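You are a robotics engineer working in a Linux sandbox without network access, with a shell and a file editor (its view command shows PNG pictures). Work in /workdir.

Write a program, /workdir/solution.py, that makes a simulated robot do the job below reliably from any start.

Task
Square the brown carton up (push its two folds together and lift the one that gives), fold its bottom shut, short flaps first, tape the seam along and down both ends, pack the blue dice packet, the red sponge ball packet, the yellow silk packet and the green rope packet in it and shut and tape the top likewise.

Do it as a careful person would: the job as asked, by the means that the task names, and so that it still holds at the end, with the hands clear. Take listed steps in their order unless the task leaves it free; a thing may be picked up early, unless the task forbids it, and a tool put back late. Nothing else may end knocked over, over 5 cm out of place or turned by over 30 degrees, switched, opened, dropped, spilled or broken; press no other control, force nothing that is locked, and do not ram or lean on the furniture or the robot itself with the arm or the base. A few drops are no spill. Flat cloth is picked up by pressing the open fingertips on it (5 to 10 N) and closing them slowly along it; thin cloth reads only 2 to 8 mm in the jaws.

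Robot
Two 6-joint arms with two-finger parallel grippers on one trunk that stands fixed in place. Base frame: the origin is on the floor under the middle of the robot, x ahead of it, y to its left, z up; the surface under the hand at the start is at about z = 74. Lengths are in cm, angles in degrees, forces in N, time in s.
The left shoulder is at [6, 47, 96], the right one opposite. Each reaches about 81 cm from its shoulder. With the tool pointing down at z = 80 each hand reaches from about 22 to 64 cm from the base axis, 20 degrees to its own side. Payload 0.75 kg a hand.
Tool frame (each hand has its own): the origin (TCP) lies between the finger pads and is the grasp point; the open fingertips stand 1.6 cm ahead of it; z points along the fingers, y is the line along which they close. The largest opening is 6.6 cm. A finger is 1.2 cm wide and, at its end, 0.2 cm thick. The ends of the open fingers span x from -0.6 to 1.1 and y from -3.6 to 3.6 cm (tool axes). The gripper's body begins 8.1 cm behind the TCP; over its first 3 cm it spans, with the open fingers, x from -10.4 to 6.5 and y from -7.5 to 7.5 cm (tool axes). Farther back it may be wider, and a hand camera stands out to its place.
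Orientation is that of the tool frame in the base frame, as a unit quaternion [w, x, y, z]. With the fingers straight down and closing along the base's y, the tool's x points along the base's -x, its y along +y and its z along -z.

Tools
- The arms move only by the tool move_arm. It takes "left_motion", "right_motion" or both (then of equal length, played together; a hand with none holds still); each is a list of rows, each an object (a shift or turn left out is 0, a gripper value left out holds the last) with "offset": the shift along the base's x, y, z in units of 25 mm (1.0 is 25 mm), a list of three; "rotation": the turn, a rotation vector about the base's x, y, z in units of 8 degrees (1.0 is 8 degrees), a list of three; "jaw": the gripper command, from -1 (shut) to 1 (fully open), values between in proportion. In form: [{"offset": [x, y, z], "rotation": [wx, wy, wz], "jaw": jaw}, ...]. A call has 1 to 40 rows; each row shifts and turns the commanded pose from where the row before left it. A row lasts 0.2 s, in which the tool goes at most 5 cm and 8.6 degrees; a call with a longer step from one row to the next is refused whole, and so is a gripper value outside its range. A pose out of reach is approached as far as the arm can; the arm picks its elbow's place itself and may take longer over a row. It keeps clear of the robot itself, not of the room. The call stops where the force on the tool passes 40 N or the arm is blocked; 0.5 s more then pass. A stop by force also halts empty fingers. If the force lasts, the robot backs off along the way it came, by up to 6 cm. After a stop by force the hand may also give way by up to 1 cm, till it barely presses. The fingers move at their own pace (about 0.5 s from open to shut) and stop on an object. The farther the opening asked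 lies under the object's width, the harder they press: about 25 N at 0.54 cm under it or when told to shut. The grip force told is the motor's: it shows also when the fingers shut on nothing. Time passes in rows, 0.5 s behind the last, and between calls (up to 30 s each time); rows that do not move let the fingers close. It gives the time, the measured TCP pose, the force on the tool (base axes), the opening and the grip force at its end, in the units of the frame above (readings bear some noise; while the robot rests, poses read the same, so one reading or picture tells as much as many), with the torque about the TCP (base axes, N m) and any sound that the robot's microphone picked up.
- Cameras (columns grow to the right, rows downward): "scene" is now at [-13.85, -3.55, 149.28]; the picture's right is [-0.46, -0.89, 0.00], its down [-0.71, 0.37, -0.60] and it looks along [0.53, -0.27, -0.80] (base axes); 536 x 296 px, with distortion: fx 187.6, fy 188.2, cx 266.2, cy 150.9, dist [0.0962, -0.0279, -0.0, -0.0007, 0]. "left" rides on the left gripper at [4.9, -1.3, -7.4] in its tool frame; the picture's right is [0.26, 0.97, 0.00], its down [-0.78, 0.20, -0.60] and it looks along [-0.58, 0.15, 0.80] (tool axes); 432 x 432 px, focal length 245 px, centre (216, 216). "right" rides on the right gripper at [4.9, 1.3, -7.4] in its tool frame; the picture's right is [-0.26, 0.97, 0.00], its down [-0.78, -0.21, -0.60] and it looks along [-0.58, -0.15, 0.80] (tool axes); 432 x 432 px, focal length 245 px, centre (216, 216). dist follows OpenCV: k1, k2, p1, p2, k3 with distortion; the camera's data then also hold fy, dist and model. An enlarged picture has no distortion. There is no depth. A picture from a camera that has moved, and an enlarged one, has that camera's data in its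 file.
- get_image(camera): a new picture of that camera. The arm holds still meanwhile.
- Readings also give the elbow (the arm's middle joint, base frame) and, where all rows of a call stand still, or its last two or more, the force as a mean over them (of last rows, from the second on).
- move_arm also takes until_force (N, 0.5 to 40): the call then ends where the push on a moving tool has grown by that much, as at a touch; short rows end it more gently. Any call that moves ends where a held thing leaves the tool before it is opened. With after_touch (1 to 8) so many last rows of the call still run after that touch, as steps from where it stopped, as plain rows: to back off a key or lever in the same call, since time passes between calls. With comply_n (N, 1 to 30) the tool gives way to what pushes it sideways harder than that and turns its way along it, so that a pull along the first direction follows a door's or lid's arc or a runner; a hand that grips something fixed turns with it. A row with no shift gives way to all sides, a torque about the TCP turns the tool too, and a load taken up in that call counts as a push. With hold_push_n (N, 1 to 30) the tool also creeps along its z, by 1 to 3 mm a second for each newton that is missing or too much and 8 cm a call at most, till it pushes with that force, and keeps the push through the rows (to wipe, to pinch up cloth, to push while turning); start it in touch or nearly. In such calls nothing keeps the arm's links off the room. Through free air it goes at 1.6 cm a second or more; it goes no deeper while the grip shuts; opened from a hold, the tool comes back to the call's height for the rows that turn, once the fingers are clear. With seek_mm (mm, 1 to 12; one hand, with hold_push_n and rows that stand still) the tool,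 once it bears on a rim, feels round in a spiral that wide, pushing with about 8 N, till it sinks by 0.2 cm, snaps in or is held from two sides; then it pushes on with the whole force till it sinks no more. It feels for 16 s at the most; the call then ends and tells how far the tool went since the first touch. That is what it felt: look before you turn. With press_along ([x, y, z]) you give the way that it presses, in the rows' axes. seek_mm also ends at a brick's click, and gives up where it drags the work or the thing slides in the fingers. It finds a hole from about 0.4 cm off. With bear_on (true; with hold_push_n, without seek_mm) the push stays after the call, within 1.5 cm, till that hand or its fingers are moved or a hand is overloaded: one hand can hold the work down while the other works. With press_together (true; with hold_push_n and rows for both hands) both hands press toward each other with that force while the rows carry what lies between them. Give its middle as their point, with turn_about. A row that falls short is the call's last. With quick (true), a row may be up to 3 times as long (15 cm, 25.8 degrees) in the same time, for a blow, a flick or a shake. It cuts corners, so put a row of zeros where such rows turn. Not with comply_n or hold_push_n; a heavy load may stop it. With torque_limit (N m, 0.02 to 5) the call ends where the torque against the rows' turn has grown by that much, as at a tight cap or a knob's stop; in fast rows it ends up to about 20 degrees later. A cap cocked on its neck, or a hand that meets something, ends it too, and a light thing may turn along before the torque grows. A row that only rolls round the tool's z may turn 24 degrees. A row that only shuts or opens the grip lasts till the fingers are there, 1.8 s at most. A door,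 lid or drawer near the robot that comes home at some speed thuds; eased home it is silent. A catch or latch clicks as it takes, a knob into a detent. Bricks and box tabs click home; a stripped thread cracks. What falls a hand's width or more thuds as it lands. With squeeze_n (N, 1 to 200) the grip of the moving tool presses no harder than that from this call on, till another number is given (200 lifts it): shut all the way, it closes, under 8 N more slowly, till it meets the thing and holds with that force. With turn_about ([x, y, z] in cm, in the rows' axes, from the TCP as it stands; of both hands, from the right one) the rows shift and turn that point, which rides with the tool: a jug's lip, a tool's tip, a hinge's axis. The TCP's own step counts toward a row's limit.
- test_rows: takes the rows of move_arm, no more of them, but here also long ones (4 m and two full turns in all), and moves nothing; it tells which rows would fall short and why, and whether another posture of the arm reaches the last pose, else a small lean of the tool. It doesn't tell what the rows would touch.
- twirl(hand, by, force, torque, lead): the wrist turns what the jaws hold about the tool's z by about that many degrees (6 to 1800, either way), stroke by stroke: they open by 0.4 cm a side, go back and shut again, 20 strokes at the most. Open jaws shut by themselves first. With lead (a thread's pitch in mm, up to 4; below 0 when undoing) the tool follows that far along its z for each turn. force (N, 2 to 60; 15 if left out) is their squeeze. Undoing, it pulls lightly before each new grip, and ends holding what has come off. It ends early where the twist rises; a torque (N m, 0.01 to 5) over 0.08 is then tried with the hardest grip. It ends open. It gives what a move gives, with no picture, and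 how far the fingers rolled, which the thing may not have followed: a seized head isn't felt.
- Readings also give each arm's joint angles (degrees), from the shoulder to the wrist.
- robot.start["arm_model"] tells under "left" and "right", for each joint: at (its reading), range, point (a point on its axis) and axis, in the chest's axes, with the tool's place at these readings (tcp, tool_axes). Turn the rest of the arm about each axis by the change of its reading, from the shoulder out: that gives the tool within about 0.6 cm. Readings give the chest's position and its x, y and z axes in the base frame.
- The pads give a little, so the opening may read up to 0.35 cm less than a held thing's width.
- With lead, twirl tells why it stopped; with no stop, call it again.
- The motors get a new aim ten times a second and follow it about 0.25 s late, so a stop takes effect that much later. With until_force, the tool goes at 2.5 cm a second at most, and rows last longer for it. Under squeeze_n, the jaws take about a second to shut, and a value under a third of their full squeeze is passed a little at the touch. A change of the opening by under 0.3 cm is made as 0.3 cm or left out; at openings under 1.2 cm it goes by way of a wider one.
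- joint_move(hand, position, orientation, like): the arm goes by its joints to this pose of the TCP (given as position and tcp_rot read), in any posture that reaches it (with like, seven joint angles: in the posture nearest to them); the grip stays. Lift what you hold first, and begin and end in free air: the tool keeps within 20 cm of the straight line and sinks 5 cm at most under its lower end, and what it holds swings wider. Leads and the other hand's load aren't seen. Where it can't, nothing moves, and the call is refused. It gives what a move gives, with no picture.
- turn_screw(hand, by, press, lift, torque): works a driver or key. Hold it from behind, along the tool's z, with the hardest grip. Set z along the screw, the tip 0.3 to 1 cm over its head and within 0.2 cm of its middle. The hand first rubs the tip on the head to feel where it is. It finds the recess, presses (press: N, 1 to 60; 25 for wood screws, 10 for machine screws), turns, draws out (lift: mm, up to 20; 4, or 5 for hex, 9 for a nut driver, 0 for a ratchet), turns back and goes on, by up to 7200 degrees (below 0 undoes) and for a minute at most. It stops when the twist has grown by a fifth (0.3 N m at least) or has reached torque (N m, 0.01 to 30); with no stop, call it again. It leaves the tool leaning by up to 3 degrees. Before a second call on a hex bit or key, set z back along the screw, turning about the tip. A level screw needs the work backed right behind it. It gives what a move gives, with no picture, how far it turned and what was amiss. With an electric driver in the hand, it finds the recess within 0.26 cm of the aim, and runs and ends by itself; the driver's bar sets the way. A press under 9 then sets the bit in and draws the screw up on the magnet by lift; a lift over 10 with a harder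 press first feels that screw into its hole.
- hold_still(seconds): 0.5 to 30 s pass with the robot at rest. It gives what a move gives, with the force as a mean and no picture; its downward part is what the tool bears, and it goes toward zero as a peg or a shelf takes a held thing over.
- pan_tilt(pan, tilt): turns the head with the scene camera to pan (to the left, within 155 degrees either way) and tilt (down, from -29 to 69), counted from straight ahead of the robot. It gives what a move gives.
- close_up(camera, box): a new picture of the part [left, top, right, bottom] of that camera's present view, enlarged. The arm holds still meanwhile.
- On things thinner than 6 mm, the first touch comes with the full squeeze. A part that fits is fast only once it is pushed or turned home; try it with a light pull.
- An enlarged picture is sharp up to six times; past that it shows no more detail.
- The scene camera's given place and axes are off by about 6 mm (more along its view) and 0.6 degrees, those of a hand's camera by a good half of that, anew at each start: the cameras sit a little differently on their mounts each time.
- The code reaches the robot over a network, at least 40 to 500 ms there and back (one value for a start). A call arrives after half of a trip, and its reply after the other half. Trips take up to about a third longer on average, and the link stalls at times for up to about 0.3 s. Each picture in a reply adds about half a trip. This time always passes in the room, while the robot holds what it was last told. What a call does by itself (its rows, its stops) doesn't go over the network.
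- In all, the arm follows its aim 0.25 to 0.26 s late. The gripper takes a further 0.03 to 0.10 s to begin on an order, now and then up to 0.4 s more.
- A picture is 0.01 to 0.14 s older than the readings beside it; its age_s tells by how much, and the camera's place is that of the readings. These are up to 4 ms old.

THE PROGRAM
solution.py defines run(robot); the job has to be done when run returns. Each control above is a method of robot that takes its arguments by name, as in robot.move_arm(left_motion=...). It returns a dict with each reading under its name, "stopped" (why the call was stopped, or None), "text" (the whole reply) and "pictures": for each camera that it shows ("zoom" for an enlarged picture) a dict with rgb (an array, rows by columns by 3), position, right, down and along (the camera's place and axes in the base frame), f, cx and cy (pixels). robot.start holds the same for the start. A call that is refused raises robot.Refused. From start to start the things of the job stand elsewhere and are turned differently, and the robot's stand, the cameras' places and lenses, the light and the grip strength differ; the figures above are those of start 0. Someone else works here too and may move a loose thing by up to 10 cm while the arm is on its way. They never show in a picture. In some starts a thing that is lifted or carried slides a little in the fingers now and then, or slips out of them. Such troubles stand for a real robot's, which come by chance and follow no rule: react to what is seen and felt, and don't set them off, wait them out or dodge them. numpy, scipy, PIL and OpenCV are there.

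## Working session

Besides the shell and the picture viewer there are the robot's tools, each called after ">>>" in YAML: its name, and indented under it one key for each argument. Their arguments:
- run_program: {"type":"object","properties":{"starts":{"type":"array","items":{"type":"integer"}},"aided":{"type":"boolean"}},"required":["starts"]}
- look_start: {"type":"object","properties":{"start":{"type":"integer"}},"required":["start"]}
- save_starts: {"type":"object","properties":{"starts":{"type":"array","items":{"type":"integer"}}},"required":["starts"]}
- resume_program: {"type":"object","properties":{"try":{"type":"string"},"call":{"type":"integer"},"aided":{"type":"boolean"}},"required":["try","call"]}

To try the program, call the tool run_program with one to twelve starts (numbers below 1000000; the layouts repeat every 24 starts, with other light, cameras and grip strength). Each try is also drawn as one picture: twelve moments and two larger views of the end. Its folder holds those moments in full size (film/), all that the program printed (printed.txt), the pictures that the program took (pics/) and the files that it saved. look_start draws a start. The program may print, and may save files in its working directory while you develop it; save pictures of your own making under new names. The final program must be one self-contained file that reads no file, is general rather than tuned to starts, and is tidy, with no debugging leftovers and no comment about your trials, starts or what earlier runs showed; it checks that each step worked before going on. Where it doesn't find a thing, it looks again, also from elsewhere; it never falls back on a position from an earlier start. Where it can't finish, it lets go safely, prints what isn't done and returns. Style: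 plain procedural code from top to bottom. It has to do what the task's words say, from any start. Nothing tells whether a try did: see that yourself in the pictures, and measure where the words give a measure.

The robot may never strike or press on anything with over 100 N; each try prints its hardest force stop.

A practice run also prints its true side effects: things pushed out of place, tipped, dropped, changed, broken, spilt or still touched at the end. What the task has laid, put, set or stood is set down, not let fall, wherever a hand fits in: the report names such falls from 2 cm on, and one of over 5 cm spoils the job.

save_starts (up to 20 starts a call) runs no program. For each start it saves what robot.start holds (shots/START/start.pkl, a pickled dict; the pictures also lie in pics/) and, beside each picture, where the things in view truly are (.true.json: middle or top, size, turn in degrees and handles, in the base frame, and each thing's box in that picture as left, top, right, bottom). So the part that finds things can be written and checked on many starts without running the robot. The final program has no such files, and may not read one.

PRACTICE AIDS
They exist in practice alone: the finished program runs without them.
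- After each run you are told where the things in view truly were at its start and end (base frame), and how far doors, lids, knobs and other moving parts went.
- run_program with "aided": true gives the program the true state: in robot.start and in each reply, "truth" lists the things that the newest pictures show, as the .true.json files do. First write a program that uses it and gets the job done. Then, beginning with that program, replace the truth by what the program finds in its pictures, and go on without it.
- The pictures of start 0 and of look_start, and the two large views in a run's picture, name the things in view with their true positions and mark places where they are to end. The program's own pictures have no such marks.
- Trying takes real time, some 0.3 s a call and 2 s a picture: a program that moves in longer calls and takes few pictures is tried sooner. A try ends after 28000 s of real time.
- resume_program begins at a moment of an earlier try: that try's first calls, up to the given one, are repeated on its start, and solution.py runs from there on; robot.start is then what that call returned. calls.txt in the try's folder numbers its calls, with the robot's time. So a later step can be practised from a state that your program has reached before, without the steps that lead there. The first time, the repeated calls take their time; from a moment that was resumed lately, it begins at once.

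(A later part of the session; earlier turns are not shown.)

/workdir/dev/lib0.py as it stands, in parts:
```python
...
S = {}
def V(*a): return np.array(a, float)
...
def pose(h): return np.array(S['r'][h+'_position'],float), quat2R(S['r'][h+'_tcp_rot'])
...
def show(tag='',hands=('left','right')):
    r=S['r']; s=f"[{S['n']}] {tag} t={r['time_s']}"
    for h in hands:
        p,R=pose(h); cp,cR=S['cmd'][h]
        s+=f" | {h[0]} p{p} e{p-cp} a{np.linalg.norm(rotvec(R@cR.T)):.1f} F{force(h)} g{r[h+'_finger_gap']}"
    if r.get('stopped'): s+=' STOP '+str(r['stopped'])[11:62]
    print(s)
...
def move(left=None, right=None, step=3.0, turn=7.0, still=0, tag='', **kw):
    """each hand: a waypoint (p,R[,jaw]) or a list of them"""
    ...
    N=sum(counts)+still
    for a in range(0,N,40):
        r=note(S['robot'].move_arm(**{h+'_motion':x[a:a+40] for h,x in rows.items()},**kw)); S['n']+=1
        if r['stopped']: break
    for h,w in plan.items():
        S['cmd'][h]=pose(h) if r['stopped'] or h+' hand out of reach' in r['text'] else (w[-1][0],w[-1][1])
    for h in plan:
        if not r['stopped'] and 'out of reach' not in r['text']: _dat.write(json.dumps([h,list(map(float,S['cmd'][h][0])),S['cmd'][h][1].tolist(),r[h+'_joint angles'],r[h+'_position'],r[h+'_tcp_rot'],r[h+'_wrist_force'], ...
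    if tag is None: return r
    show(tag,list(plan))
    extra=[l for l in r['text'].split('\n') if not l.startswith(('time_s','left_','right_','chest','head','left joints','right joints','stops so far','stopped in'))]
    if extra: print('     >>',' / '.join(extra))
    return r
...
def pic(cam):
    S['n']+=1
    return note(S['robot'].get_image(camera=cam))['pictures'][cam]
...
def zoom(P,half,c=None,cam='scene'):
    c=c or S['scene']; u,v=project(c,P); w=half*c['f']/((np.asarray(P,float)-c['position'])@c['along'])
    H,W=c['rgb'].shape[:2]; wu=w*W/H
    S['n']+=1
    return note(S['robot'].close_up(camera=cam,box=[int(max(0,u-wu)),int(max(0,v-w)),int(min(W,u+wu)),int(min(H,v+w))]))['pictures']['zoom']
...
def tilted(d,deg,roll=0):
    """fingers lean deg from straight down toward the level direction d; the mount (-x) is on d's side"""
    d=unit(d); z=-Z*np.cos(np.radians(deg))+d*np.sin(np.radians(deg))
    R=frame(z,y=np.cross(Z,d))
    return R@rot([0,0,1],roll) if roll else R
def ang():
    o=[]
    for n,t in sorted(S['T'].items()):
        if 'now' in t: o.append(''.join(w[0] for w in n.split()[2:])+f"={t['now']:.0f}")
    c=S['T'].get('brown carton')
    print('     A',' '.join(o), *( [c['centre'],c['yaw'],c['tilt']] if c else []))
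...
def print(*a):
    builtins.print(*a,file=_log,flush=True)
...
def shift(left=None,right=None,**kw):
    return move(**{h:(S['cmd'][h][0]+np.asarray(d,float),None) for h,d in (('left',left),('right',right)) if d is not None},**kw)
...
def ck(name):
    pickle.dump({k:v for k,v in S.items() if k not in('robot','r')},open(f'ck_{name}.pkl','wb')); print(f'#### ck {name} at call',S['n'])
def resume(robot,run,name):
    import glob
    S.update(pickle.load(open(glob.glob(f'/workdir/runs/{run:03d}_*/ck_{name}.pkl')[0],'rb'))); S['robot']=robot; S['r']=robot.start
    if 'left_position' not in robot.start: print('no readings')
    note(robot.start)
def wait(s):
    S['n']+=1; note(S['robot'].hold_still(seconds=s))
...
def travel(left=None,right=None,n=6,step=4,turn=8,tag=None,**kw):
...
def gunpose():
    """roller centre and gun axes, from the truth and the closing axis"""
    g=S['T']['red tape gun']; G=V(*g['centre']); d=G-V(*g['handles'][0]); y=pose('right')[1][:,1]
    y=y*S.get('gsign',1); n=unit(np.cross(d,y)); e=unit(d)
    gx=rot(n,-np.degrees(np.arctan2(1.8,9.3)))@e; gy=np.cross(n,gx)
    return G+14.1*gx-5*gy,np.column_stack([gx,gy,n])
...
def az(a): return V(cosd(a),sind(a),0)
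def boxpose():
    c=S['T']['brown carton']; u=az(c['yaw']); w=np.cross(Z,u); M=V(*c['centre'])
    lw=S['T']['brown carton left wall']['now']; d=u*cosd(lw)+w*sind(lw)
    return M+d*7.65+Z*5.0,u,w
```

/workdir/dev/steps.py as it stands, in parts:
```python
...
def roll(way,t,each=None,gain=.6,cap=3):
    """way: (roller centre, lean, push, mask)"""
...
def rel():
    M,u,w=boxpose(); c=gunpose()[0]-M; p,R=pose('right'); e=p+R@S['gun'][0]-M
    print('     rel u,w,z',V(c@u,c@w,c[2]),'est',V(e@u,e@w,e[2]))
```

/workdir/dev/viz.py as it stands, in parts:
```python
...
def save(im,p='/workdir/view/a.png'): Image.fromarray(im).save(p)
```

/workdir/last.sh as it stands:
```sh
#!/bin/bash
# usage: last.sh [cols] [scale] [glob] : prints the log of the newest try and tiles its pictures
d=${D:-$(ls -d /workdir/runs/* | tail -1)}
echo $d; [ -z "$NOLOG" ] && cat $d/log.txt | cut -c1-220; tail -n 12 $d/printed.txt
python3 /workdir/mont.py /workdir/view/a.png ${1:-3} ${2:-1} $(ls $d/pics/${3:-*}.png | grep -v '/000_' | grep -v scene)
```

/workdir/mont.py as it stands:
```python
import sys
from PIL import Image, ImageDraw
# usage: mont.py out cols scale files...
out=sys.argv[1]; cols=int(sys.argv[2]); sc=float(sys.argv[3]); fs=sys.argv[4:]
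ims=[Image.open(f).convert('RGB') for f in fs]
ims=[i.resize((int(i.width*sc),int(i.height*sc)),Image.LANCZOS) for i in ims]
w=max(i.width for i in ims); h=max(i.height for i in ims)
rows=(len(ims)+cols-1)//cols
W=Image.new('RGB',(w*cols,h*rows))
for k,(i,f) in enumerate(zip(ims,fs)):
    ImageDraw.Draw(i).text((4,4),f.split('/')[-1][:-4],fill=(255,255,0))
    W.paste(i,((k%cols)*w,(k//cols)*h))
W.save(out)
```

>>> resume_program:
  try: "040_start21"
  call: 187
  aided: true

```text
start 21: the program ran to its end; ended at 259 s after 29 calls; force stops 0; side effects: post carton front bottom is still touched; post gun is still touched; picture: runs/042_start21/film.png
truly, at the start (base frame, cm): brown carton middle [37.4, -4.2, 74.2], turned -88.0 degrees; blue dice packet middle [34.2, 18.6, 76.0], turned -86.0 degrees; brown carton inside top [33.0, -4.3, 81.8], turned -88.0 degrees; red sponge ball packet middle [40.6, 24.2, 76.5], turned -91.0 degrees; yellow silk packet middle [47.3, 19.4, 75.8], turned -87.0 degrees; green rope packet middle [53.5, 23.5, 76.3], turned -92.0 degrees; brown carton left bottom flap middle [28.8, -1.0, 74.8], turned to 0.0 degrees (shut 90.0, open 0.0); brown carton front bottom flap middle [28.5, -4.5, 74.2], turned to 0.0 degrees (shut 90.0, open 0.0); stock tray middle [43.7, 21.3, 74.6], turned -89.0 degrees; brown carton left wall middle [37.3, -0.7, 74.8], turned to 2.0 degrees (shut 90.0, open 0.0); brown carton back bottom flap middle [29.1, -19.5, 75.1], turned to 0.0 degrees (shut 90.0, open 0.0); brown carton back wall middle [38.0, -19.2, 75.1], turned to 178.0 degrees (shut 90.0, open 0.0); brown carton left top flap middle [45.8, -0.4, 74.8], turned to 0.0 degrees (shut 90.0, open 0.0); brown carton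 front top flap middle [46.3, -3.9, 74.2], turned to 0.0 degrees (shut 90.0, open 0.0); brown carton back top flap middle [46.8, -18.8, 75.1], turned to 0.0 degrees (shut 90.0, open 0.0); red tape gun middle [44.3, -37.6, 76.9], turned 12.0 degrees
truly, at the end (base frame, cm): brown carton middle [38.3, -21.2, 86.6], turned -13.0 degrees; blue dice packet middle [34.2, 18.6, 76.0], turned -86.0 degrees; red sponge ball packet middle [40.6, 24.2, 76.5], turned -91.0 degrees; yellow silk packet middle [47.3, 19.4, 75.8], turned -87.0 degrees; green rope packet middle [53.5, 23.5, 76.3], turned -92.0 degrees; brown carton left bottom flap middle [32.6, -11.8, 91.2], turned to 91.7 degrees (shut 90.0, open 0.0); brown carton front bottom flap middle [39.1, -17.4, 91.7], turned to 90.4 degrees (shut 90.0, open 0.0); brown carton back bottom flap middle [40.3, -9.8, 91.7], turned to 89.8 degrees (shut 90.0, open 0.0); red tape gun middle [43.9, -14.5, 108.0], turned -7.0 degrees; brown carton left wall middle [28.8, -11.1, 86.6], turned to 92.1 degrees (shut 90.0, open 0.0); brown carton right bottom flap middle [46.9, -15.4, 91.2], turned to 92.3 degrees (shut 90.0, open 0.0); brown carton back wall middle [41.2, -6.1, 86.6], turned to 87.9 degrees (shut 90.0, open 0.0); brown carton right wall middle [50.6, -16.1, 86.6], turned to 92.1 degrees (shut 90.0, open 0.0); brown carton left top flap middle [28.8, -11.1, 78.1], turned to -0.0 degrees (shut 90.0, open 0.0); stock tray middle [43.7, 21.3, 74.6], turned -89.0 degrees; carton leaflet middle [75.0, 1.0, 87.3], turned -97.0 degrees
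truly, parts that move: brown carton left bottom flap turns from 90 (shut) to 0 (open) degrees: 0 at the start, 0 to 91.8 on the way, 91.7 at the end; brown carton front bottom flap turns from 90 (shut) to 0 (open) degrees: 0 at the start, 0 to 90.4 on the way, 90.4 at the end; brown carton left wall turns from 90 (shut) to 0 (open) degrees: 2 at the start, 2 to 92.1 on the way, 92.1 at the end; brown carton back bottom flap turns from 90 (shut) to 0 (open) degrees: 0 at the start, 0 to 89.8 on the way, 89.8 at the end; brown carton back wall turns from 90 (shut) to 0 (open) degrees: 178 at the start, 87.9 to 178 on the way, 87.9 at the end; brown carton left top flap turns from 90 (shut) to 0 (open) degrees: 0 at the start, 0 to 0 on the way, -0 at the end; brown carton front top flap turns from 90 (shut) to 0 (open) degrees: 0 at the start, 0 to 0 on the way, 0 at the end; brown carton back top flap turns from 90 (shut) to 0 (open) degrees: 0 at the start, 0 to 0 on the way, 0 at the end
```

```bash
cd /workdir; ./last.sh 4 .75
```

```text
/workdir/runs/042_start21
     G roller [ 51.9 -23.9  88.6] in tool [17.8  3.6  7.1] gx [-0.06, -0.4, -0.92] gz [-0.23, -0.89, 0.4]
[193] th3 err[0.8 0.1 0.3] rot[-1.   2.4  0.2] b[-0.4 -0.1  2.7] F[19.8  5.1 -4.3] g2.17 d50  
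[194] th3 err[ 0.2 -0.2  0.3] rot[-1.1  1.1  0.1] b[-0.3 -0.3  2.6] F[19.9  4.6 -4.8] g2.17 d50  
[195] th3 err[-0.5 -0.6  0.3] rot[-1.5 -0.3 -0.2] b[-0.5 -0.2  2.4] F[20.3  3.7 -5. ] g2.17 d49  
[196] th3 err[-1.4 -0.4  0.3] rot[-1.9 -1.8 -0.3] b[-0.8  0.3  2.2] F[20.7  3.5 -4.8] g2.17 d48  
[197] th3 err[-1.8  0.1  0.1] rot[-1.9 -1.9 -0.2] b[-1.1  0.8  2. ] F[20.9  3.7 -4.5] g2.23 d47  
     A bbf=81 btf=2 bw=88 fbf=90 ftf=0 lbf=92 ltf=-0 lw=92 rbf=92 rtf=0 rw=92 [38.3, -21.1, 86.6] -13.0 90
     rel u,w,z [12.6 -1.  -5.3] est [11.4 -0.8 -5. ]
[199] th3 err[-1.9  0.4 -0.5] rot[-2.3 -2.1 -0.2] b[-1.2  1.   2. ] F[  7.4   0.6 -11.4] g2.23 d48  
[200] th3 err[-1.9  0.5 -0.3] rot[-2.3 -2.2 -0.1] b[-1.2  1.   2.3] F[  8.3   0.7 -12.4] g2.23 d49  
[201] th3 err[-1.9  0.5 -0.1] rot[-2.3 -2.  -0.1] b[-1.3  1.   2.4] F[  8.6   1.3 -11.7] g2.23 d49  
     A bbf=81 btf=2 bw=88 fbf=90 ftf=0 lbf=92 ltf=-0 lw=92 rbf=92 rtf=0 rw=92 [38.3, -21.1, 86.6] -13.0 90
     rel u,w,z [12.6 -0.6 -0.9] est [11.3 -0.5 -0.6]
#### ck wall at call 202
[203] th6 err[-1.8  0.8  0.3] rot[-1.7 -0.5  0.2] b[-1.3  1.   2.5] F[ 7.9 -0.5 -8.3] g2.23 d49  
[204] th10 err[-1.4  0.9  0.2] rot[-1.1  1.1 -0.4] b[-1.2  0.7  2.3] F[17.9  5.   0.2] g2.2 d49  
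[205] th15 err[-1.5  1.   0.4] rot[-0.4  3.1 -0.2] b[-1.1  0.4  2.2] F[16.1  6.1 -2. ] g2.17 d47  
[206] th20 err[-0.5  0.3  0.3] rot[-0.4  2.9 -0.2] b[-0.6 -0.1  2. ] F[13.8  5.8 -2.2] g2.17 d45  
     A bbf=81 btf=2 bw=88 fbf=90 ftf=0 lbf=92 ltf=-0 lw=92 rbf=92 rtf=0 rw=92 [38.3, -21.1, 86.6] -13.0 90
     rel u,w,z [9.3 0.5 2.6] est [ 9.  -0.2  2.9]
[208] th25 err[-0.2  0.2  0.9] rot[-0.3  1.7  0.4] b[-0.5 -0.3  1.8] F[12.9  6.   0.5] g2.17 d43  
[209] th25 err[-0.1  0.   0.3] rot[-0.4  1.3  0.3] b[-0.4 -0.4  1.8] F[11.1  5.6  1.8] g2.17 d42  
     A bbf=90 btf=2 bw=88 fbf=90 ftf=0 lbf=92 ltf=-0 lw=92 rbf=92 rtf=0 rw=92 [38.3, -21.2, 86.6] -13.0 90
     rel u,w,z [9.3 0.5 1.5] est [ 9.  -0.1  1.8]
[211] th25 err[ 0.1 -0.   0.2] rot[-0.6 -0.   0.5] b[-0.4 -0.4  1.8] F[11.5  4.2  3. ] g2.17 d42  
[212] th25 err[-0.2  0.1  0.2] rot[-0.4  0.2  0.5] b[-0.4 -0.4  1.8] F[10.8  5.5 -0.5] g2.17 d41  
     A bbf=90 btf=2 bw=88 fbf=90 ftf=0 lbf=92 ltf=-0 lw=92 rbf=92 rtf=0 rw=92 [38.3, -21.2, 86.6] -13.0 90
     rel u,w,z [7.8 0.7 1.5] est [7.3 0.  1.8]
[214] th25 err[ 0.  -0.1  0.2] rot[-0.5 -0.1  0.5] b[-0.3 -0.4  1.8] F[11.1  3.9  2. ] g2.17 d40  
[215] th25 err[-0.1 -0.   0.2] rot[-0.5 -0.1  0.5] b[-0.3 -0.4  1.8] F[11.4  4.8  0.6] g2.17 d40  
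     A bbf=90 btf=2 bw=88 fbf=90 ftf=0 lbf=92 ltf=-0 lw=92 rbf=92 rtf=0 rw=92 [38.3, -21.2, 86.6] -13.0 90
     rel u,w,z [5.8 0.6 1.5] est [ 5.4 -0.1  1.8]
#### ck top at call 216
```

View /workdir/view/a.png

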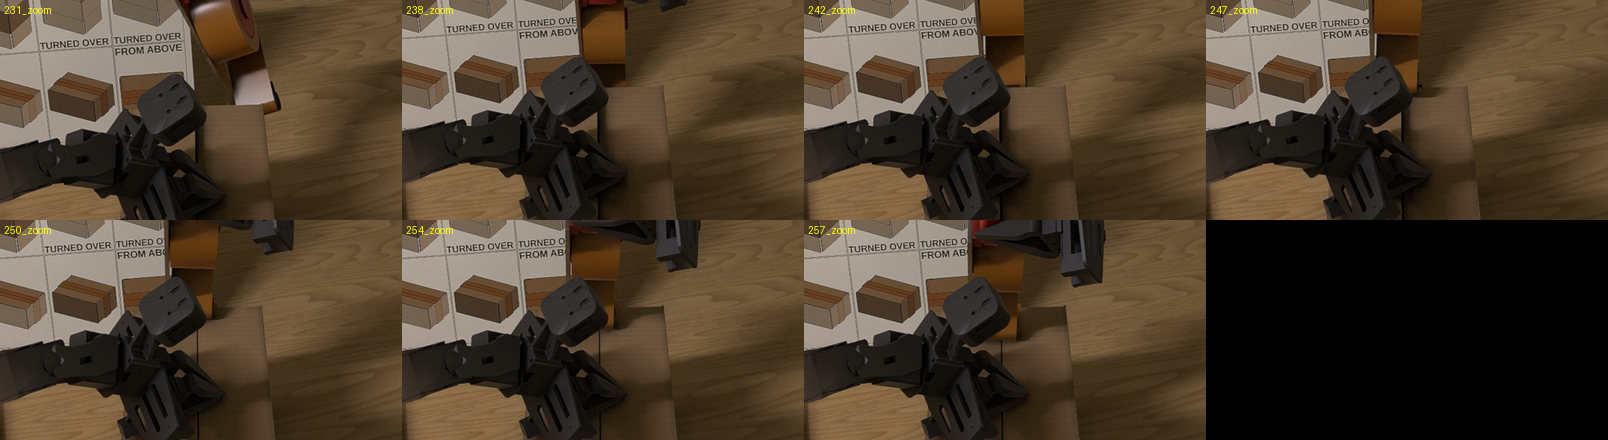

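```bash
cd /workdir; cat >> dev/steps.py <<'E'
def ease(h):
    move(**{h:pose(h)},step=1,tag=None)
E
cat > dev/e22.py <<'E'
def run(robot):
    resume(robot,42,'top')
    M,u,w=boxpose(); t=-u; F=M+u*11
    def lk(k=0): zoom(F-u*6,13); ang(); rel()
    A=V(1,1,1); H=V(1,1,0)
    ease('left'); shift(left=Z*3,step=.7,tag=None); shift(left=w*12+Z*3,step=1.5,tag=None); lk()
    roll([(F+Z*1.6+t*x,25,-Z*1.2,H) for x in (7,8.5,10,11.5,13,14.5)],t); lk(); ck('mid')
    R=tilted(az(-75),35); travel(left=(F+u*4+w*12+Z*3,R,1)); pic('left')
    shift(right=Z*2.5,step=.5); lk(); pic('left')
    shift(right=Z*3,step=.5); lk(); pic('left')
E
cat dev/lib0.py dev/steps.py dev/e22.py > solution.py
```

```text
(no output)
```

>>> resume_program:
  try: "042_start21"
  call: 216
  aided: true

```text
start 21: the program ran to its end; ended at 278 s after 19 calls; force stops 0; side effects: post gun is still touched; picture: runs/043_start21/film.png
truly, at the start (base frame, cm): brown carton middle [37.4, -4.2, 74.2], turned -88.0 degrees; blue dice packet middle [34.2, 18.6, 76.0], turned -86.0 degrees; brown carton inside top [33.0, -4.3, 81.8], turned -88.0 degrees; red sponge ball packet middle [40.6, 24.2, 76.5], turned -91.0 degrees; yellow silk packet middle [47.3, 19.4, 75.8], turned -87.0 degrees; green rope packet middle [53.5, 23.5, 76.3], turned -92.0 degrees; brown carton left bottom flap middle [28.8, -1.0, 74.8], turned to 0.0 degrees (shut 90.0, open 0.0); brown carton front bottom flap middle [28.5, -4.5, 74.2], turned to 0.0 degrees (shut 90.0, open 0.0); stock tray middle [43.7, 21.3, 74.6], turned -89.0 degrees; brown carton left wall middle [37.3, -0.7, 74.8], turned to 2.0 degrees (shut 90.0, open 0.0); brown carton back bottom flap middle [29.1, -19.5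, 75.1], turned to 0.0 degrees (shut 90.0, open 0.0); brown carton back wall middle [38.0, -19.2, 75.1], turned to 178.0 degrees (shut 90.0, open 0.0); brown carton left top flap middle [45.8, -0.4, 74.8], turned to 0.0 degrees (shut 90.0, open 0.0); brown carton front top flap middle [46.3, -3.9, 74.2], turned to 0.0 degrees (shut 90.0, open 0.0); brown carton back top flap middle [46.8, -18.8, 75.1], turned to 0.0 degrees (shut 90.0, open 0.0); red tape gun middle [44.3, -37.6, 76.9], turned 12.0 degrees
truly, at the end (base frame, cm): brown carton middle [38.3, -21.2, 86.6], turned -13.0 degrees; blue dice packet middle [34.2, 18.6, 76.0], turned -86.0 degrees; red sponge ball packet middle [40.6, 24.2, 76.5], turned -91.0 degrees; yellow silk packet middle [47.3, 19.4, 75.8], turned -87.0 degrees; green rope packet middle [53.5, 23.5, 76.3], turned -92.0 degrees; red tape gun middle [35.0, -11.9, 112.1], turned 3.0 degrees; brown carton right bottom flap middle [46.9, -15.4, 91.4], turned to 88.7 degrees (shut 90.0, open 0.0); brown carton back bottom flap middle [40.4, -9.2, 93.7], turned to 57.9 degrees (shut 90.0, open 0.0); brown carton back wall middle [41.2, -6.1, 86.6], turned to 87.9 degrees (shut 90.0, open 0.0); brown carton right wall middle [50.6, -16.1, 86.6], turned to 92.1 degrees (shut 90.0, open 0.0); brown carton front bottom flap middle [39.0, -18.2, 94.0], turned to 53.3 degrees (shut 90.0, open 0.0); brown carton right top flap middle [50.6, -16.1, 78.2], turned to 0.0 degrees (shut 90.0, open 0.0); brown carton back top flap middle [41.1, -6.2, 77.8], turned to 1.4 degrees (shut 90.0, open 0.0); brown carton left bottom flap middle [32.6, -11.8, 91.2], turned to 91.7 degrees (shut 90.0, open 0.0); brown carton left wall middle [28.8, -11.1,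 86.6], turned to 92.1 degrees (shut 90.0, open 0.0); carton leaflet middle [75.0, 1.0, 87.3], turned -97.0 degrees
truly, parts that move: brown carton left bottom flap turns from 90 (shut) to 0 (open) degrees: 0 at the start, 0 to 91.8 on the way, 91.7 at the end; brown carton front bottom flap turns from 90 (shut) to 0 (open) degrees: 0 at the start, 0 to 90.4 on the way, 53.3 at the end; brown carton left wall turns from 90 (shut) to 0 (open) degrees: 2 at the start, 2 to 92.1 on the way, 92.1 at the end; brown carton back bottom flap turns from 90 (shut) to 0 (open) degrees: 0 at the start, 0 to 90.4 on the way, 57.9 at the end; brown carton back wall turns from 90 (shut) to 0 (open) degrees: 178 at the start, 87.9 to 178 on the way, 87.9 at the end; brown carton left top flap turns from 90 (shut) to 0 (open) degrees: 0 at the start, 0 to 0 on the way, -0 at the end; brown carton front top flap turns from 90 (shut) to 0 (open) degrees: 0 at the start, 0 to 0 on the way, 0 at the end; brown carton back top flap turns from 90 (shut) to 0 (open) degrees: 0 at the start, 0 to 1.4 on the way, 1.4 at the end
```

```bash
cd /workdir; ./last.sh 4 .9
```

```text
/workdir/runs/043_start21
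     A bbf=90 btf=2 bw=88 fbf=53 ftf=0 lbf=92 ltf=-0 lw=92 rbf=90 rtf=0 rw=92 [38.3, -21.2, 86.6] -13.0 90
     rel u,w,z [5.9 2.3 1.6] est [5.5 0.1 1.9]
[221] th25 err[ 0.  -0.   0.3] rot[-0.4 -0.4  0.6] b[-0.2 -0.4  1.8] F[10.1  4.5  0.5] g2.17 d39  
[222] th25 err[ 0.  -0.   0.3] rot[-0.4 -0.4  0.4] b[-0.3 -0.4  1.8] F[9.4 5.4 0.4] g2.17 d38  
[223] th25 err[-0.1 -0.1  0.3] rot[-0.4 -0.5  0.6] b[-0.3 -0.4  1.8] F[10.   4.8  0.3] g2.17 d37  
[224] th25 err[0.1 0.  0.3] rot[-0.4 -0.2  0.5] b[-0.2 -0.3  1.8] F[9.4 6.  1. ] g2.17 d37  
[225] th25 err[0.1 0.  0.2] rot[-0.5 -0.7  0.6] b[-0.2 -0.3  1.8] F[8.8 5.8 1.3] g2.17 d36  
[226] th25 err[-0.1  0.   0.3] rot[-0.3 -0.1  0.5] b[-0.3 -0.4  1.8] F[8.9 6.5 0.4] g2.17 d35  
     A bbf=90 btf=2 bw=88 fbf=53 ftf=0 lbf=92 ltf=-0 lw=92 rbf=90 rtf=0 rw=92 [38.3, -21.2, 86.6] -13.0 90
     rel u,w,z [-3.1  2.   1.6] est [-3.6 -0.1  1.9]
#### ck mid at call 227
[230]  t=275.4 | r p[ 31.3 -10.7 113.8] e[ 0.1  0.4 -1.2] a1.8 F[ 1.3  3.7 -8.2] g2.17
     A bbf=79 btf=1 bw=88 fbf=53 ftf=0 lbf=92 ltf=-0 lw=92 rbf=89 rtf=0 rw=92 [38.3, -21.2, 86.6] -13.0 90
     rel u,w,z [-3.6  2.   3.1] est [-4.1 -0.4  3.3]
[233]  t=277.3 | r p[ 31.2 -10.5 116.3] e[ 0.1  0.6 -1.7] a2.3 F[  0.6   2.6 -10.2] g2.17
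     A bbf=58 btf=1 bw=88 fbf=53 ftf=0 lbf=92 ltf=-0 lw=92 rbf=89 rtf=0 rw=92 [38.3, -21.2, 86.6] -13.0 90
     rel u,w,z [-3.8  2.   5.6] est [-4.3 -0.3  5.9]
```

View /workdir/view/a.png

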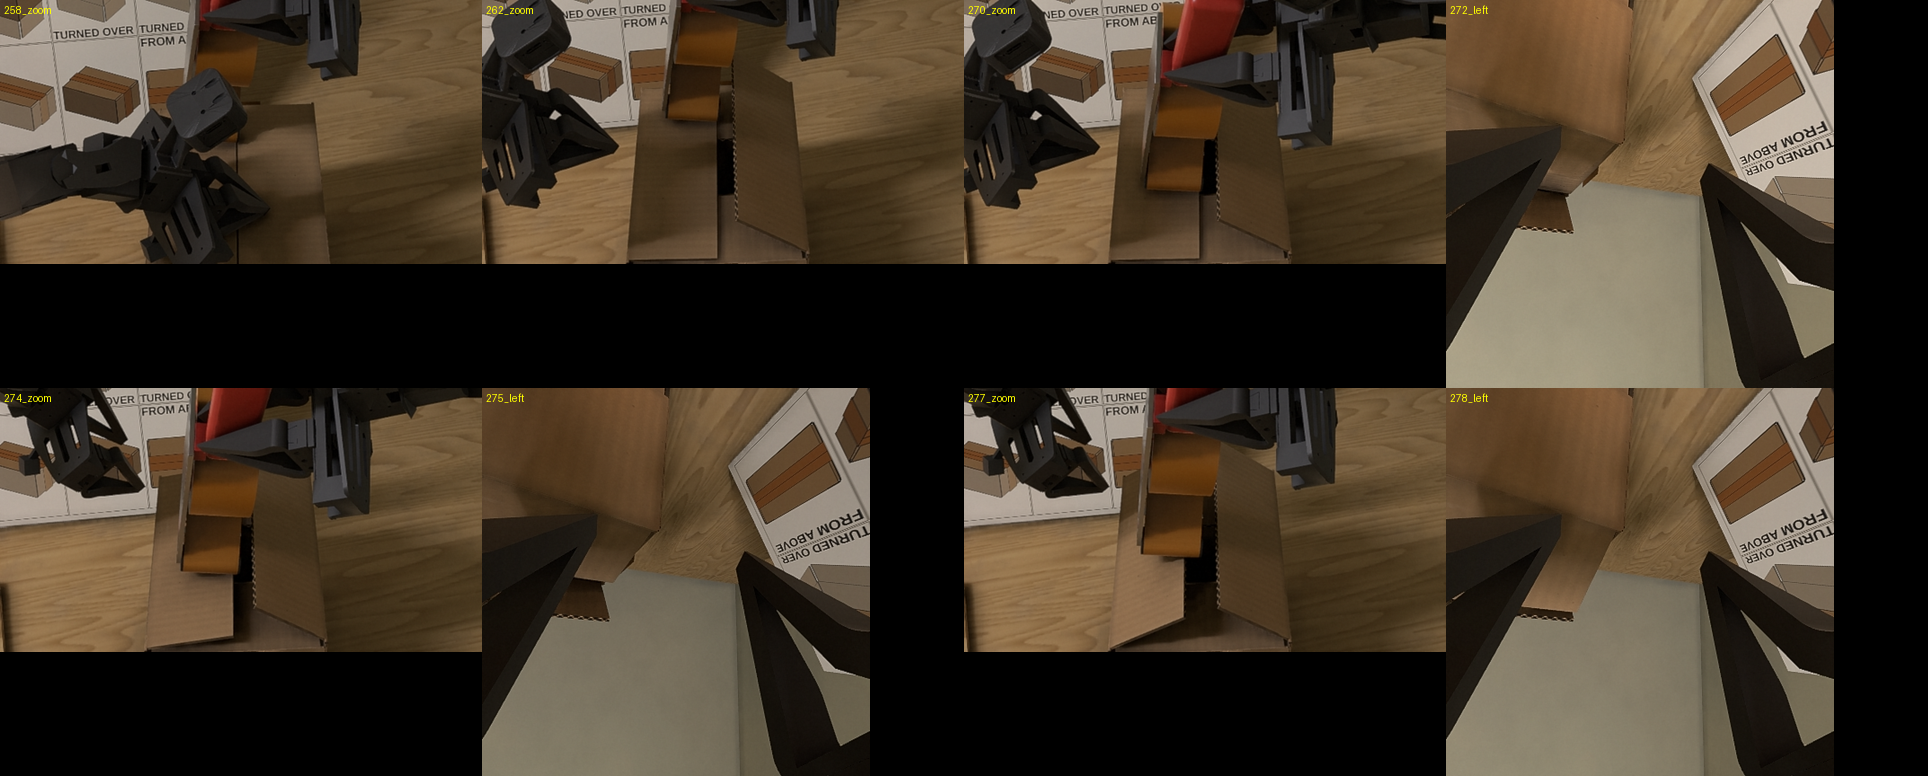

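```bash
cd /workdir; ls runs | tail -3; python3 - <<'E'
s=open('dev/lib0.py').read()
s=s.replace("""    if tag is None: return r
    show(tag,list(plan))
""","""    if tag is not None: show(tag,list(plan))
""").replace("""    if extra: print('     >>',' / '.join(extra))""","""    if extra: print(f"     >>[{S['n']}]",' / '.join(extra)[:200])""")
open('dev/lib0.py','w').write(s)
E
cat > dev/e22.py <<'E'
def run(robot):
    resume(robot,42,'top')
    M,u,w=boxpose(); t=-u; F=M+u*11
    def lk(k=0): zoom(F-u*6,13); ang(); rel()
    A=V(1,1,1); H=V(1,1,0)
    print(robot.start['text']); print(list(robot.start))
    roll([(F+Z*1.6+t*x,25,-Z*2.2,H) for x in (5.5,6.5,7.5)],t); lk()
    shift(right=Z*3,step=.5); lk()
    shift(right=Z*3-w*3,step=.5); lk()
    shift(right=Z*2-w*10,step=1); lk()
    ease('left'); shift(left=Z*4,step=.7,tag=None); shift(left=w*12+Z*3,step=1.5,tag=None); lk()
    R=tilted(az(-120),30); travel(left=(F+u*7+w*11+Z*6,R,1)); pic('left')
E
cat dev/lib0.py dev/steps.py dev/e22.py > solution.py
```

```text
041_start21
042_start21
043_start21
```

>>> resume_program:
  try: "042_start21"
  call: 216
  aided: true

```text
start 21: the program ran to its end; ended at 277 s after 16 calls; force stops 0; side effects: post gun is still touched; picture: runs/044_start21/film.png
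truly, at the start (base frame, cm): brown carton middle [37.4, -4.2, 74.2], turned -88.0 degrees; blue dice packet middle [34.2, 18.6, 76.0], turned -86.0 degrees; brown carton inside top [33.0, -4.3, 81.8], turned -88.0 degrees; red sponge ball packet middle [40.6, 24.2, 76.5], turned -91.0 degrees; yellow silk packet middle [47.3, 19.4, 75.8], turned -87.0 degrees; green rope packet middle [53.5, 23.5, 76.3], turned -92.0 degrees; brown carton left bottom flap middle [28.8, -1.0, 74.8], turned to 0.0 degrees (shut 90.0, open 0.0); brown carton front bottom flap middle [28.5, -4.5, 74.2], turned to 0.0 degrees (shut 90.0, open 0.0); stock tray middle [43.7, 21.3, 74.6], turned -89.0 degrees; brown carton left wall middle [37.3, -0.7, 74.8], turned to 2.0 degrees (shut 90.0, open 0.0); brown carton back bottom flap middle [29.1, -19.5, 75.1], turned to 0.0 degrees (shut 90.0, open 0.0); brown carton back wall middle [38.0, -19.2, 75.1], turned to 178.0 degrees (shut 90.0, open 0.0); brown carton left top flap middle [45.8, -0.4, 74.8], turned to 0.0 degrees (shut 90.0, open 0.0); brown carton front top flap middle [46.3, -3.9, 74.2], turned to 0.0 degrees (shut 90.0, open 0.0); brown carton back top flap middle [46.8, -18.8, 75.1], turned to 0.0 degrees (shut 90.0, open 0.0); red tape gun middle [44.3, -37.6, 76.9], turned 12.0 degrees
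truly, at the end (base frame, cm): brown carton middle [36.5, -15.7, 86.6], turned -25.0 degrees; blue dice packet middle [34.2, 18.6, 76.0], turned -86.0 degrees; brown carton inside top [39.8, -8.7, 91.1], turned -25.0 degrees; red sponge ball packet middle [40.6, 24.2, 76.5], turned -91.0 degrees; yellow silk packet middle [47.3, 19.4, 75.8], turned -87.0 degrees; green rope packet middle [53.5, 23.5, 76.3], turned -92.0 degrees; brown carton back bottom flap middle [41.7, -4.4, 94.2], turned to 50.0 degrees (shut 90.0, open 0.0); red tape gun middle [39.2, -26.3, 114.5], turned 4.0 degrees; brown carton right bottom flap middle [46.4, -11.9, 91.5], turned to 87.6 degrees (shut 90.0, open 0.0); brown carton back wall middle [43.0, -1.7, 86.6], turned to 89.5 degrees (shut 90.0, open 0.0); brown carton front bottom flap middle [37.8, -12.9, 94.0], turned to 53.2 degrees (shut 90.0, open 0.0); brown carton right wall middle [49.9, -13.5, 86.6], turned to 90.5 degrees (shut 90.0, open 0.0); brown carton left bottom flap middle [33.1, -5.5, 91.2], turned to 91.5 degrees (shut 90.0, open 0.0); brown carton back top flap middle [42.9, -1.8, 77.8], turned to 1.5 degrees (shut 90.0, open 0.0); brown carton right top flap middle [49.8, -13.5, 78.2], turned to 0.0 degrees (shut 90.0, open 0.0); brown carton left wall middle [29.6, -3.9, 86.6], turned to 90.5 degrees (shut 90.0, open 0.0)
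truly, parts that move: brown carton left bottom flap turns from 90 (shut) to 0 (open) degrees: 0 at the start, 0 to 91.7 on the way, 91.5 at the end; brown carton front bottom flap turns from 90 (shut) to 0 (open) degrees: 0 at the start, 0 to 90.4 on the way, 53.2 at the end; brown carton left wall turns from 90 (shut) to 0 (open) degrees: 2 at the start, 2 to 92.1 on the way, 90.5 at the end; brown carton back bottom flap turns from 90 (shut) to 0 (open) degrees: 0 at the start, 0 to 90.4 on the way, 50 at the end; brown carton back wall turns from 90 (shut) to 0 (open) degrees: 178 at the start, 87.9 to 178 on the way, 89.5 at the end; brown carton left top flap turns from 90 (shut) to 0 (open) degrees: 0 at the start, 0 to 0 on the way, -0 at the end; brown carton front top flap turns from 90 (shut) to 0 (open) degrees: 0 at the start, 0 to 0 on the way, 0 at the end; brown carton back top flap turns from 90 (shut) to 0 (open) degrees: 0 at the start, 0 to 1.5 on the way, 1.5 at the end
```

```bash
cd /workdir; ./last.sh 4 .9
```

```text
/workdir/runs/044_start21
4.09 times; it has an f, cx and cy of its own
['stopped', 'text', 'time_s', 'left_position', 'left_tcp_rot', 'left_wrist_force', 'left_torque', 'left_finger_gap', 'left_finger_force', 'left_joint angles', 'left_elbow', 'right_position', 'right_tcp_rot', 'right_wrist
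[217] th25 err[-0.3  0.1  0.2] rot[ 0.2 -1.3  0.8] b[-0.2 -0.4  1.8] F[5.3 2.9 5.8] g2.17 d39  
[218] th25 err[ 0.3 -0.1  0.1] rot[-0.1 -2.   0.8] b[-0.1 -0.4  1.8] F[9.3 4.  5.2] g2.17 d39  
[219] th25 err[ 0.2 -0.2  0. ] rot[-0.5 -2.6  0.8] b[-0.2 -0.3  1.8] F[9.4 2.9 4. ] g2.17 d38  
     A bbf=90 btf=2 bw=88 fbf=90 ftf=0 lbf=92 ltf=-0 lw=92 rbf=92 rtf=0 rw=92 [38.3, -21.2, 86.6] -13.0 90
     rel u,w,z [5.1 2.  1.6] est [ 4.6 -0.   1.9]
[221]  t=263.7 | r p[ 38.2 -12.4 113.1] e[ 0.1  0.3 -1.4] a1.7 F[ 2.6  2.5 -8.1] g2.17
     A bbf=84 btf=2 bw=88 fbf=90 ftf=0 lbf=92 ltf=-0 lw=92 rbf=92 rtf=0 rw=92 [38.3, -21.2, 86.6] -13.0 90
     rel u,w,z [3.5 1.9 2.4] est [ 3.  -0.4  2.7]
[223]  t=266.2 | r p[ 37.5 -14.9 115.9] e[ 0.2  0.7 -1.6] a2.6 F[  2.9   2.6 -10.7] g2.17
     A bbf=82 btf=2 bw=88 fbf=90 ftf=0 lbf=92 ltf=-0 lw=92 rbf=92 rtf=0 rw=92 [38.3, -21.2, 86.6] -13.0 90
     rel u,w,z [ 3.2 -0.7  5. ] est [ 2.6 -3.1  5.4]
[225]  t=269.1 | r p[ 35.6 -24.9 118.9] e[ 0.5  0.4 -0.6] a2.1 F[ 9.3  4.  -0.3] g2.17
     >>[225] heard: snap
     A bbf=82 btf=2 bw=88 fbf=90 ftf=0 lbf=92 ltf=-0 lw=92 rbf=92 rtf=0 rw=92 [38.3, -21.2, 86.6] -13.0 90
     rel u,w,z [  3.5 -10.6   8.2] est [  3.1 -13.    8.4]
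     A bbf=50 btf=2 bw=90 fbf=53 ftf=0 lbf=92 ltf=-0 lw=90 rbf=88 rtf=0 rw=90 [36.5, -15.7, 86.6] -25.0 90
     rel u,w,z [  7.8 -14.3   8.1] est [  7.7 -16.6   8.3]
     >>[231] left hand out of reach, approached as far as the arm can: row 6 (row 6: the arm is stretched; short by 1.7 cm and 6.0 degrees)
```

View /workdir/view/a.png

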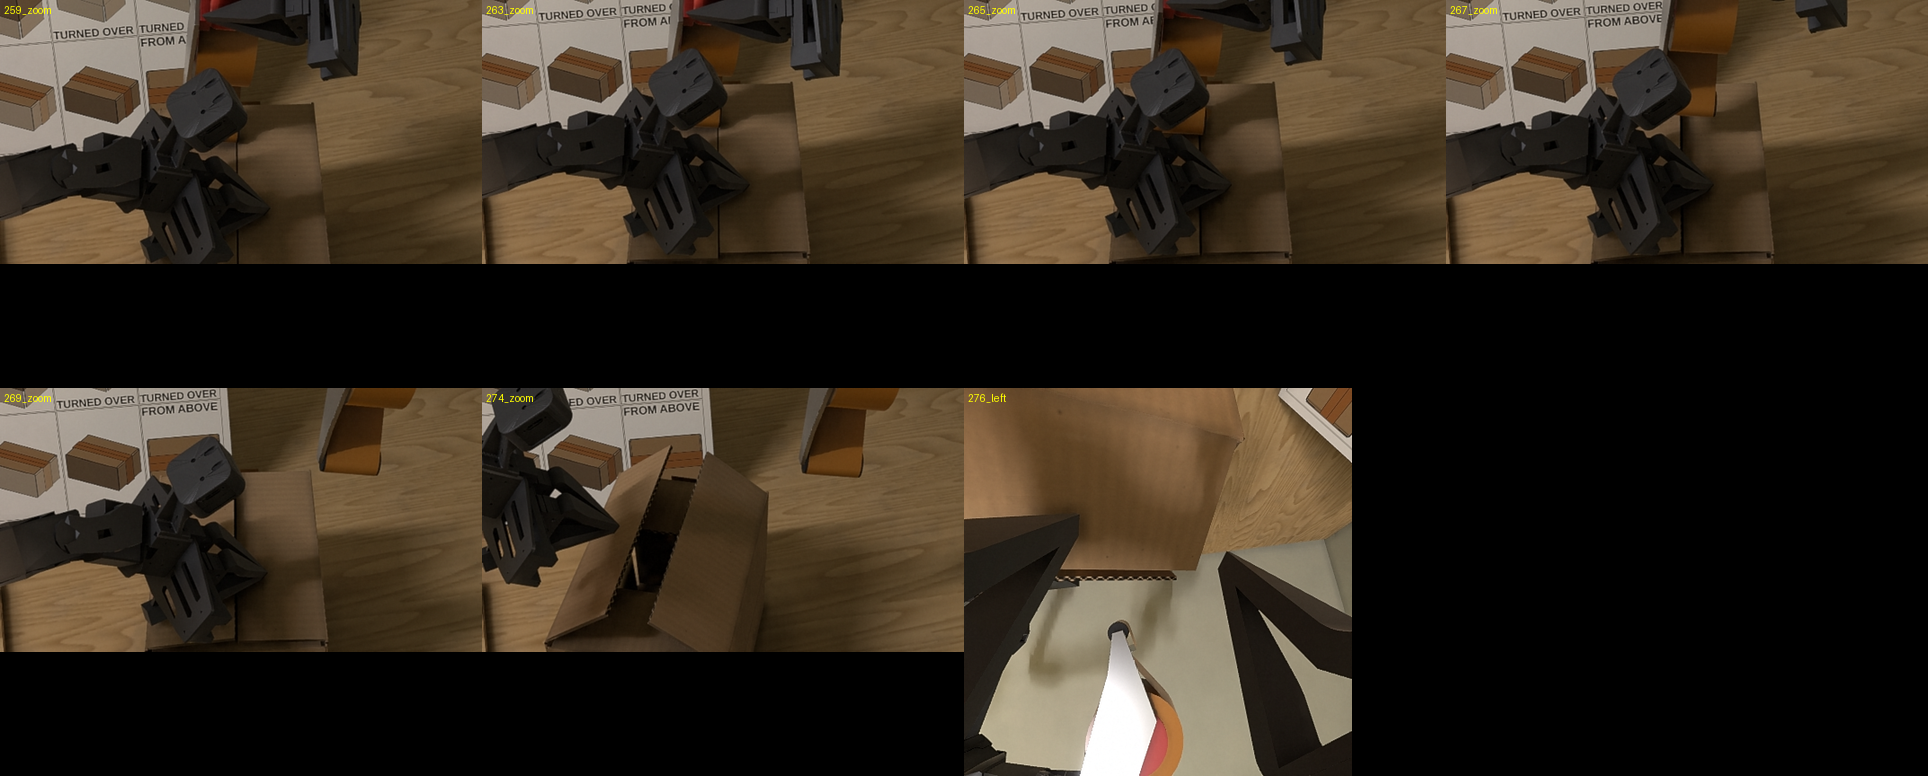

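```bash
cd /workdir; python3 - <<'E'
from PIL import Image, ImageEnhance
d='/workdir/runs/044_start21/pics/'
o=Image.new('RGB',(1500,400))
for i,n in enumerate(('267','269','274')):
    im=Image.open(d+n+'_zoom.png').crop((170,40,370,200)).resize((500,400),Image.LANCZOS)
    o.paste(ImageEnhance.Brightness(im).enhance(1.7),(500*i,0))
o.save('/workdir/view/a.png')
E
```

```text
(no output)
```

View /workdir/view/a.png

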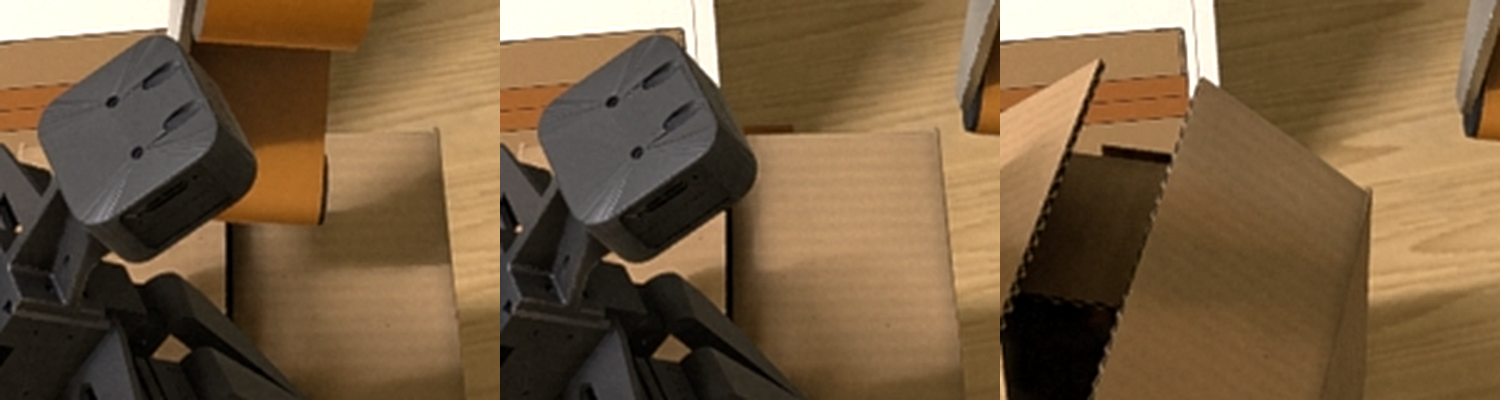

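```bash
cd /workdir; cat > dev/e23.py <<'E'
def run(robot):
    resume(robot,40,'gun')
    M,u,w=boxpose(); t=-u; F=M+u*11
    def lk(k=0): zoom(V(50,-25,98),20); c=gunpose()[0]; p,R=pose('right'); print(S['r']['time_s'],R.T@(c-p),S['r']['right_finger_gap'],S['r']['right_finger_force'])
    lk()
    for k in range(4): wait(1); lk()
    wait(8); lk()
    for k in range(4): shift(right=u*.7,step=.5,tag=None); lk()
    for k in range(4): shift(right=w*3,step=1.5,tag=None); lk()
E
cat dev/lib0.py dev/steps.py dev/e23.py > solution.py
```

```text
(no output)
```

>>> resume_program:
  try: "040_start21"
  call: 187
  aided: true

```text
start 21: the program ran to its end; ended at 254 s after 27 calls; force stops 0; side effects: post carton front bottom is still touched; post gun is still touched; post carton back bottom is still touched; picture: runs/045_start21/film.png
truly, at the start (base frame, cm): brown carton middle [37.4, -4.2, 74.2], turned -88.0 degrees; blue dice packet middle [34.2, 18.6, 76.0], turned -86.0 degrees; brown carton inside top [33.0, -4.3, 81.8], turned -88.0 degrees; red sponge ball packet middle [40.6, 24.2, 76.5], turned -91.0 degrees; yellow silk packet middle [47.3, 19.4, 75.8], turned -87.0 degrees; green rope packet middle [53.5, 23.5, 76.3], turned -92.0 degrees; brown carton left bottom flap middle [28.8, -1.0, 74.8], turned to 0.0 degrees (shut 90.0, open 0.0); brown carton front bottom flap middle [28.5, -4.5, 74.2], turned to 0.0 degrees (shut 90.0, open 0.0); stock tray middle [43.7, 21.3, 74.6], turned -89.0 degrees; brown carton left wall middle [37.3, -0.7, 74.8], turned to 2.0 degrees (shut 90.0, open 0.0); brown carton back bottom flap middle [29.1, -19.5, 75.1], turned to 0.0 degrees (shut 90.0, open 0.0); brown carton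 back wall middle [38.0, -19.2, 75.1], turned to 178.0 degrees (shut 90.0, open 0.0); brown carton left top flap middle [45.8, -0.4, 74.8], turned to 0.0 degrees (shut 90.0, open 0.0); brown carton front top flap middle [46.3, -3.9, 74.2], turned to 0.0 degrees (shut 90.0, open 0.0); brown carton back top flap middle [46.8, -18.8, 75.1], turned to 0.0 degrees (shut 90.0, open 0.0); red tape gun middle [44.3, -37.6, 76.9], turned 12.0 degrees
truly, at the end (base frame, cm): brown carton middle [38.3, -21.1, 86.6], turned -13.0 degrees; blue dice packet middle [34.2, 18.6, 76.0], turned -86.0 degrees; red sponge ball packet middle [40.6, 24.2, 76.5], turned -91.0 degrees; yellow silk packet middle [47.3, 19.4, 75.8], turned -87.0 degrees; green rope packet middle [53.5, 23.5, 76.3], turned -92.0 degrees; brown carton left bottom flap middle [32.6, -11.8, 91.2], turned to 91.7 degrees (shut 90.0, open 0.0); brown carton front bottom flap middle [39.2, -17.4, 91.7], turned to 90.4 degrees (shut 90.0, open 0.0); brown carton back bottom flap middle [40.3, -9.7, 92.3], turned to 81.1 degrees (shut 90.0, open 0.0); red tape gun middle [59.5, -21.7, 103.5], turned -96.0 degrees; brown carton left wall middle [28.8, -11.1, 86.6], turned to 92.1 degrees (shut 90.0, open 0.0); brown carton right bottom flap middle [46.9, -15.3, 91.2], turned to 92.3 degrees (shut 90.0, open 0.0); brown carton left top flap middle [28.8, -11.1, 78.1], turned to -0.0 degrees (shut 90.0, open 0.0); carton leaflet middle [75.0, 1.0, 87.3], turned -97.0 degrees; stock tray middle [43.7, 21.3, 74.6], turned -89.0 degrees
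truly, parts that move: brown carton left bottom flap turns from 90 (shut) to 0 (open) degrees: 0 at the start, 0 to 91.8 on the way, 91.7 at the end; brown carton front bottom flap turns from 90 (shut) to 0 (open) degrees: 0 at the start, 0 to 90.4 on the way, 90.4 at the end; brown carton left wall turns from 90 (shut) to 0 (open) degrees: 2 at the start, 2 to 92.1 on the way, 92.1 at the end; brown carton back bottom flap turns from 90 (shut) to 0 (open) degrees: 0 at the start, 0 to 81.1 on the way, 81.1 at the end; brown carton back wall turns from 90 (shut) to 0 (open) degrees: 178 at the start, 87.9 to 178 on the way, 87.9 at the end; brown carton left top flap turns from 90 (shut) to 0 (open) degrees: 0 at the start, 0 to 0 on the way, -0 at the end; brown carton front top flap turns from 90 (shut) to 0 (open) degrees: 0 at the start, 0 to 0 on the way, 0 at the end; brown carton back top flap turns from 90 (shut) to 0 (open) degrees: 0 at the start, 0 to 0 on the way, 0 at the end
```

```bash
cd /workdir; ./last.sh 4 .9
```

```text
/workdir/runs/045_start21
229.6 [18.   3.6  7.1] 2.17 33.3
231.3 [18.   3.6  6.8] 2.17 33.4
232.9 [17.9  3.5  7.1] 2.17 33.4
234.6 [17.9  3.5  7.1] 2.17 33.2
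236.2 [17.9  3.6  7. ] 2.17 33.5
244.8 [17.9  3.5  7. ] 2.17 32.9
245.9 [18.   3.6  7.1] 2.17 33.3
247.0 [17.9  3.6  7.1] 2.17 32.9
248.0 [17.9  3.6  7.1] 2.17 32.8
249.1 [18.   3.6  7.1] 2.17 33.3
250.2 [17.9  3.5  7.2] 2.17 33.6
251.4 [17.9  3.5  7.1] 2.17 33.4
252.4 [17.9  3.5  7.1] 2.17 32.6
253.5 [17.9  3.6  7.1] 2.17 33.4
```

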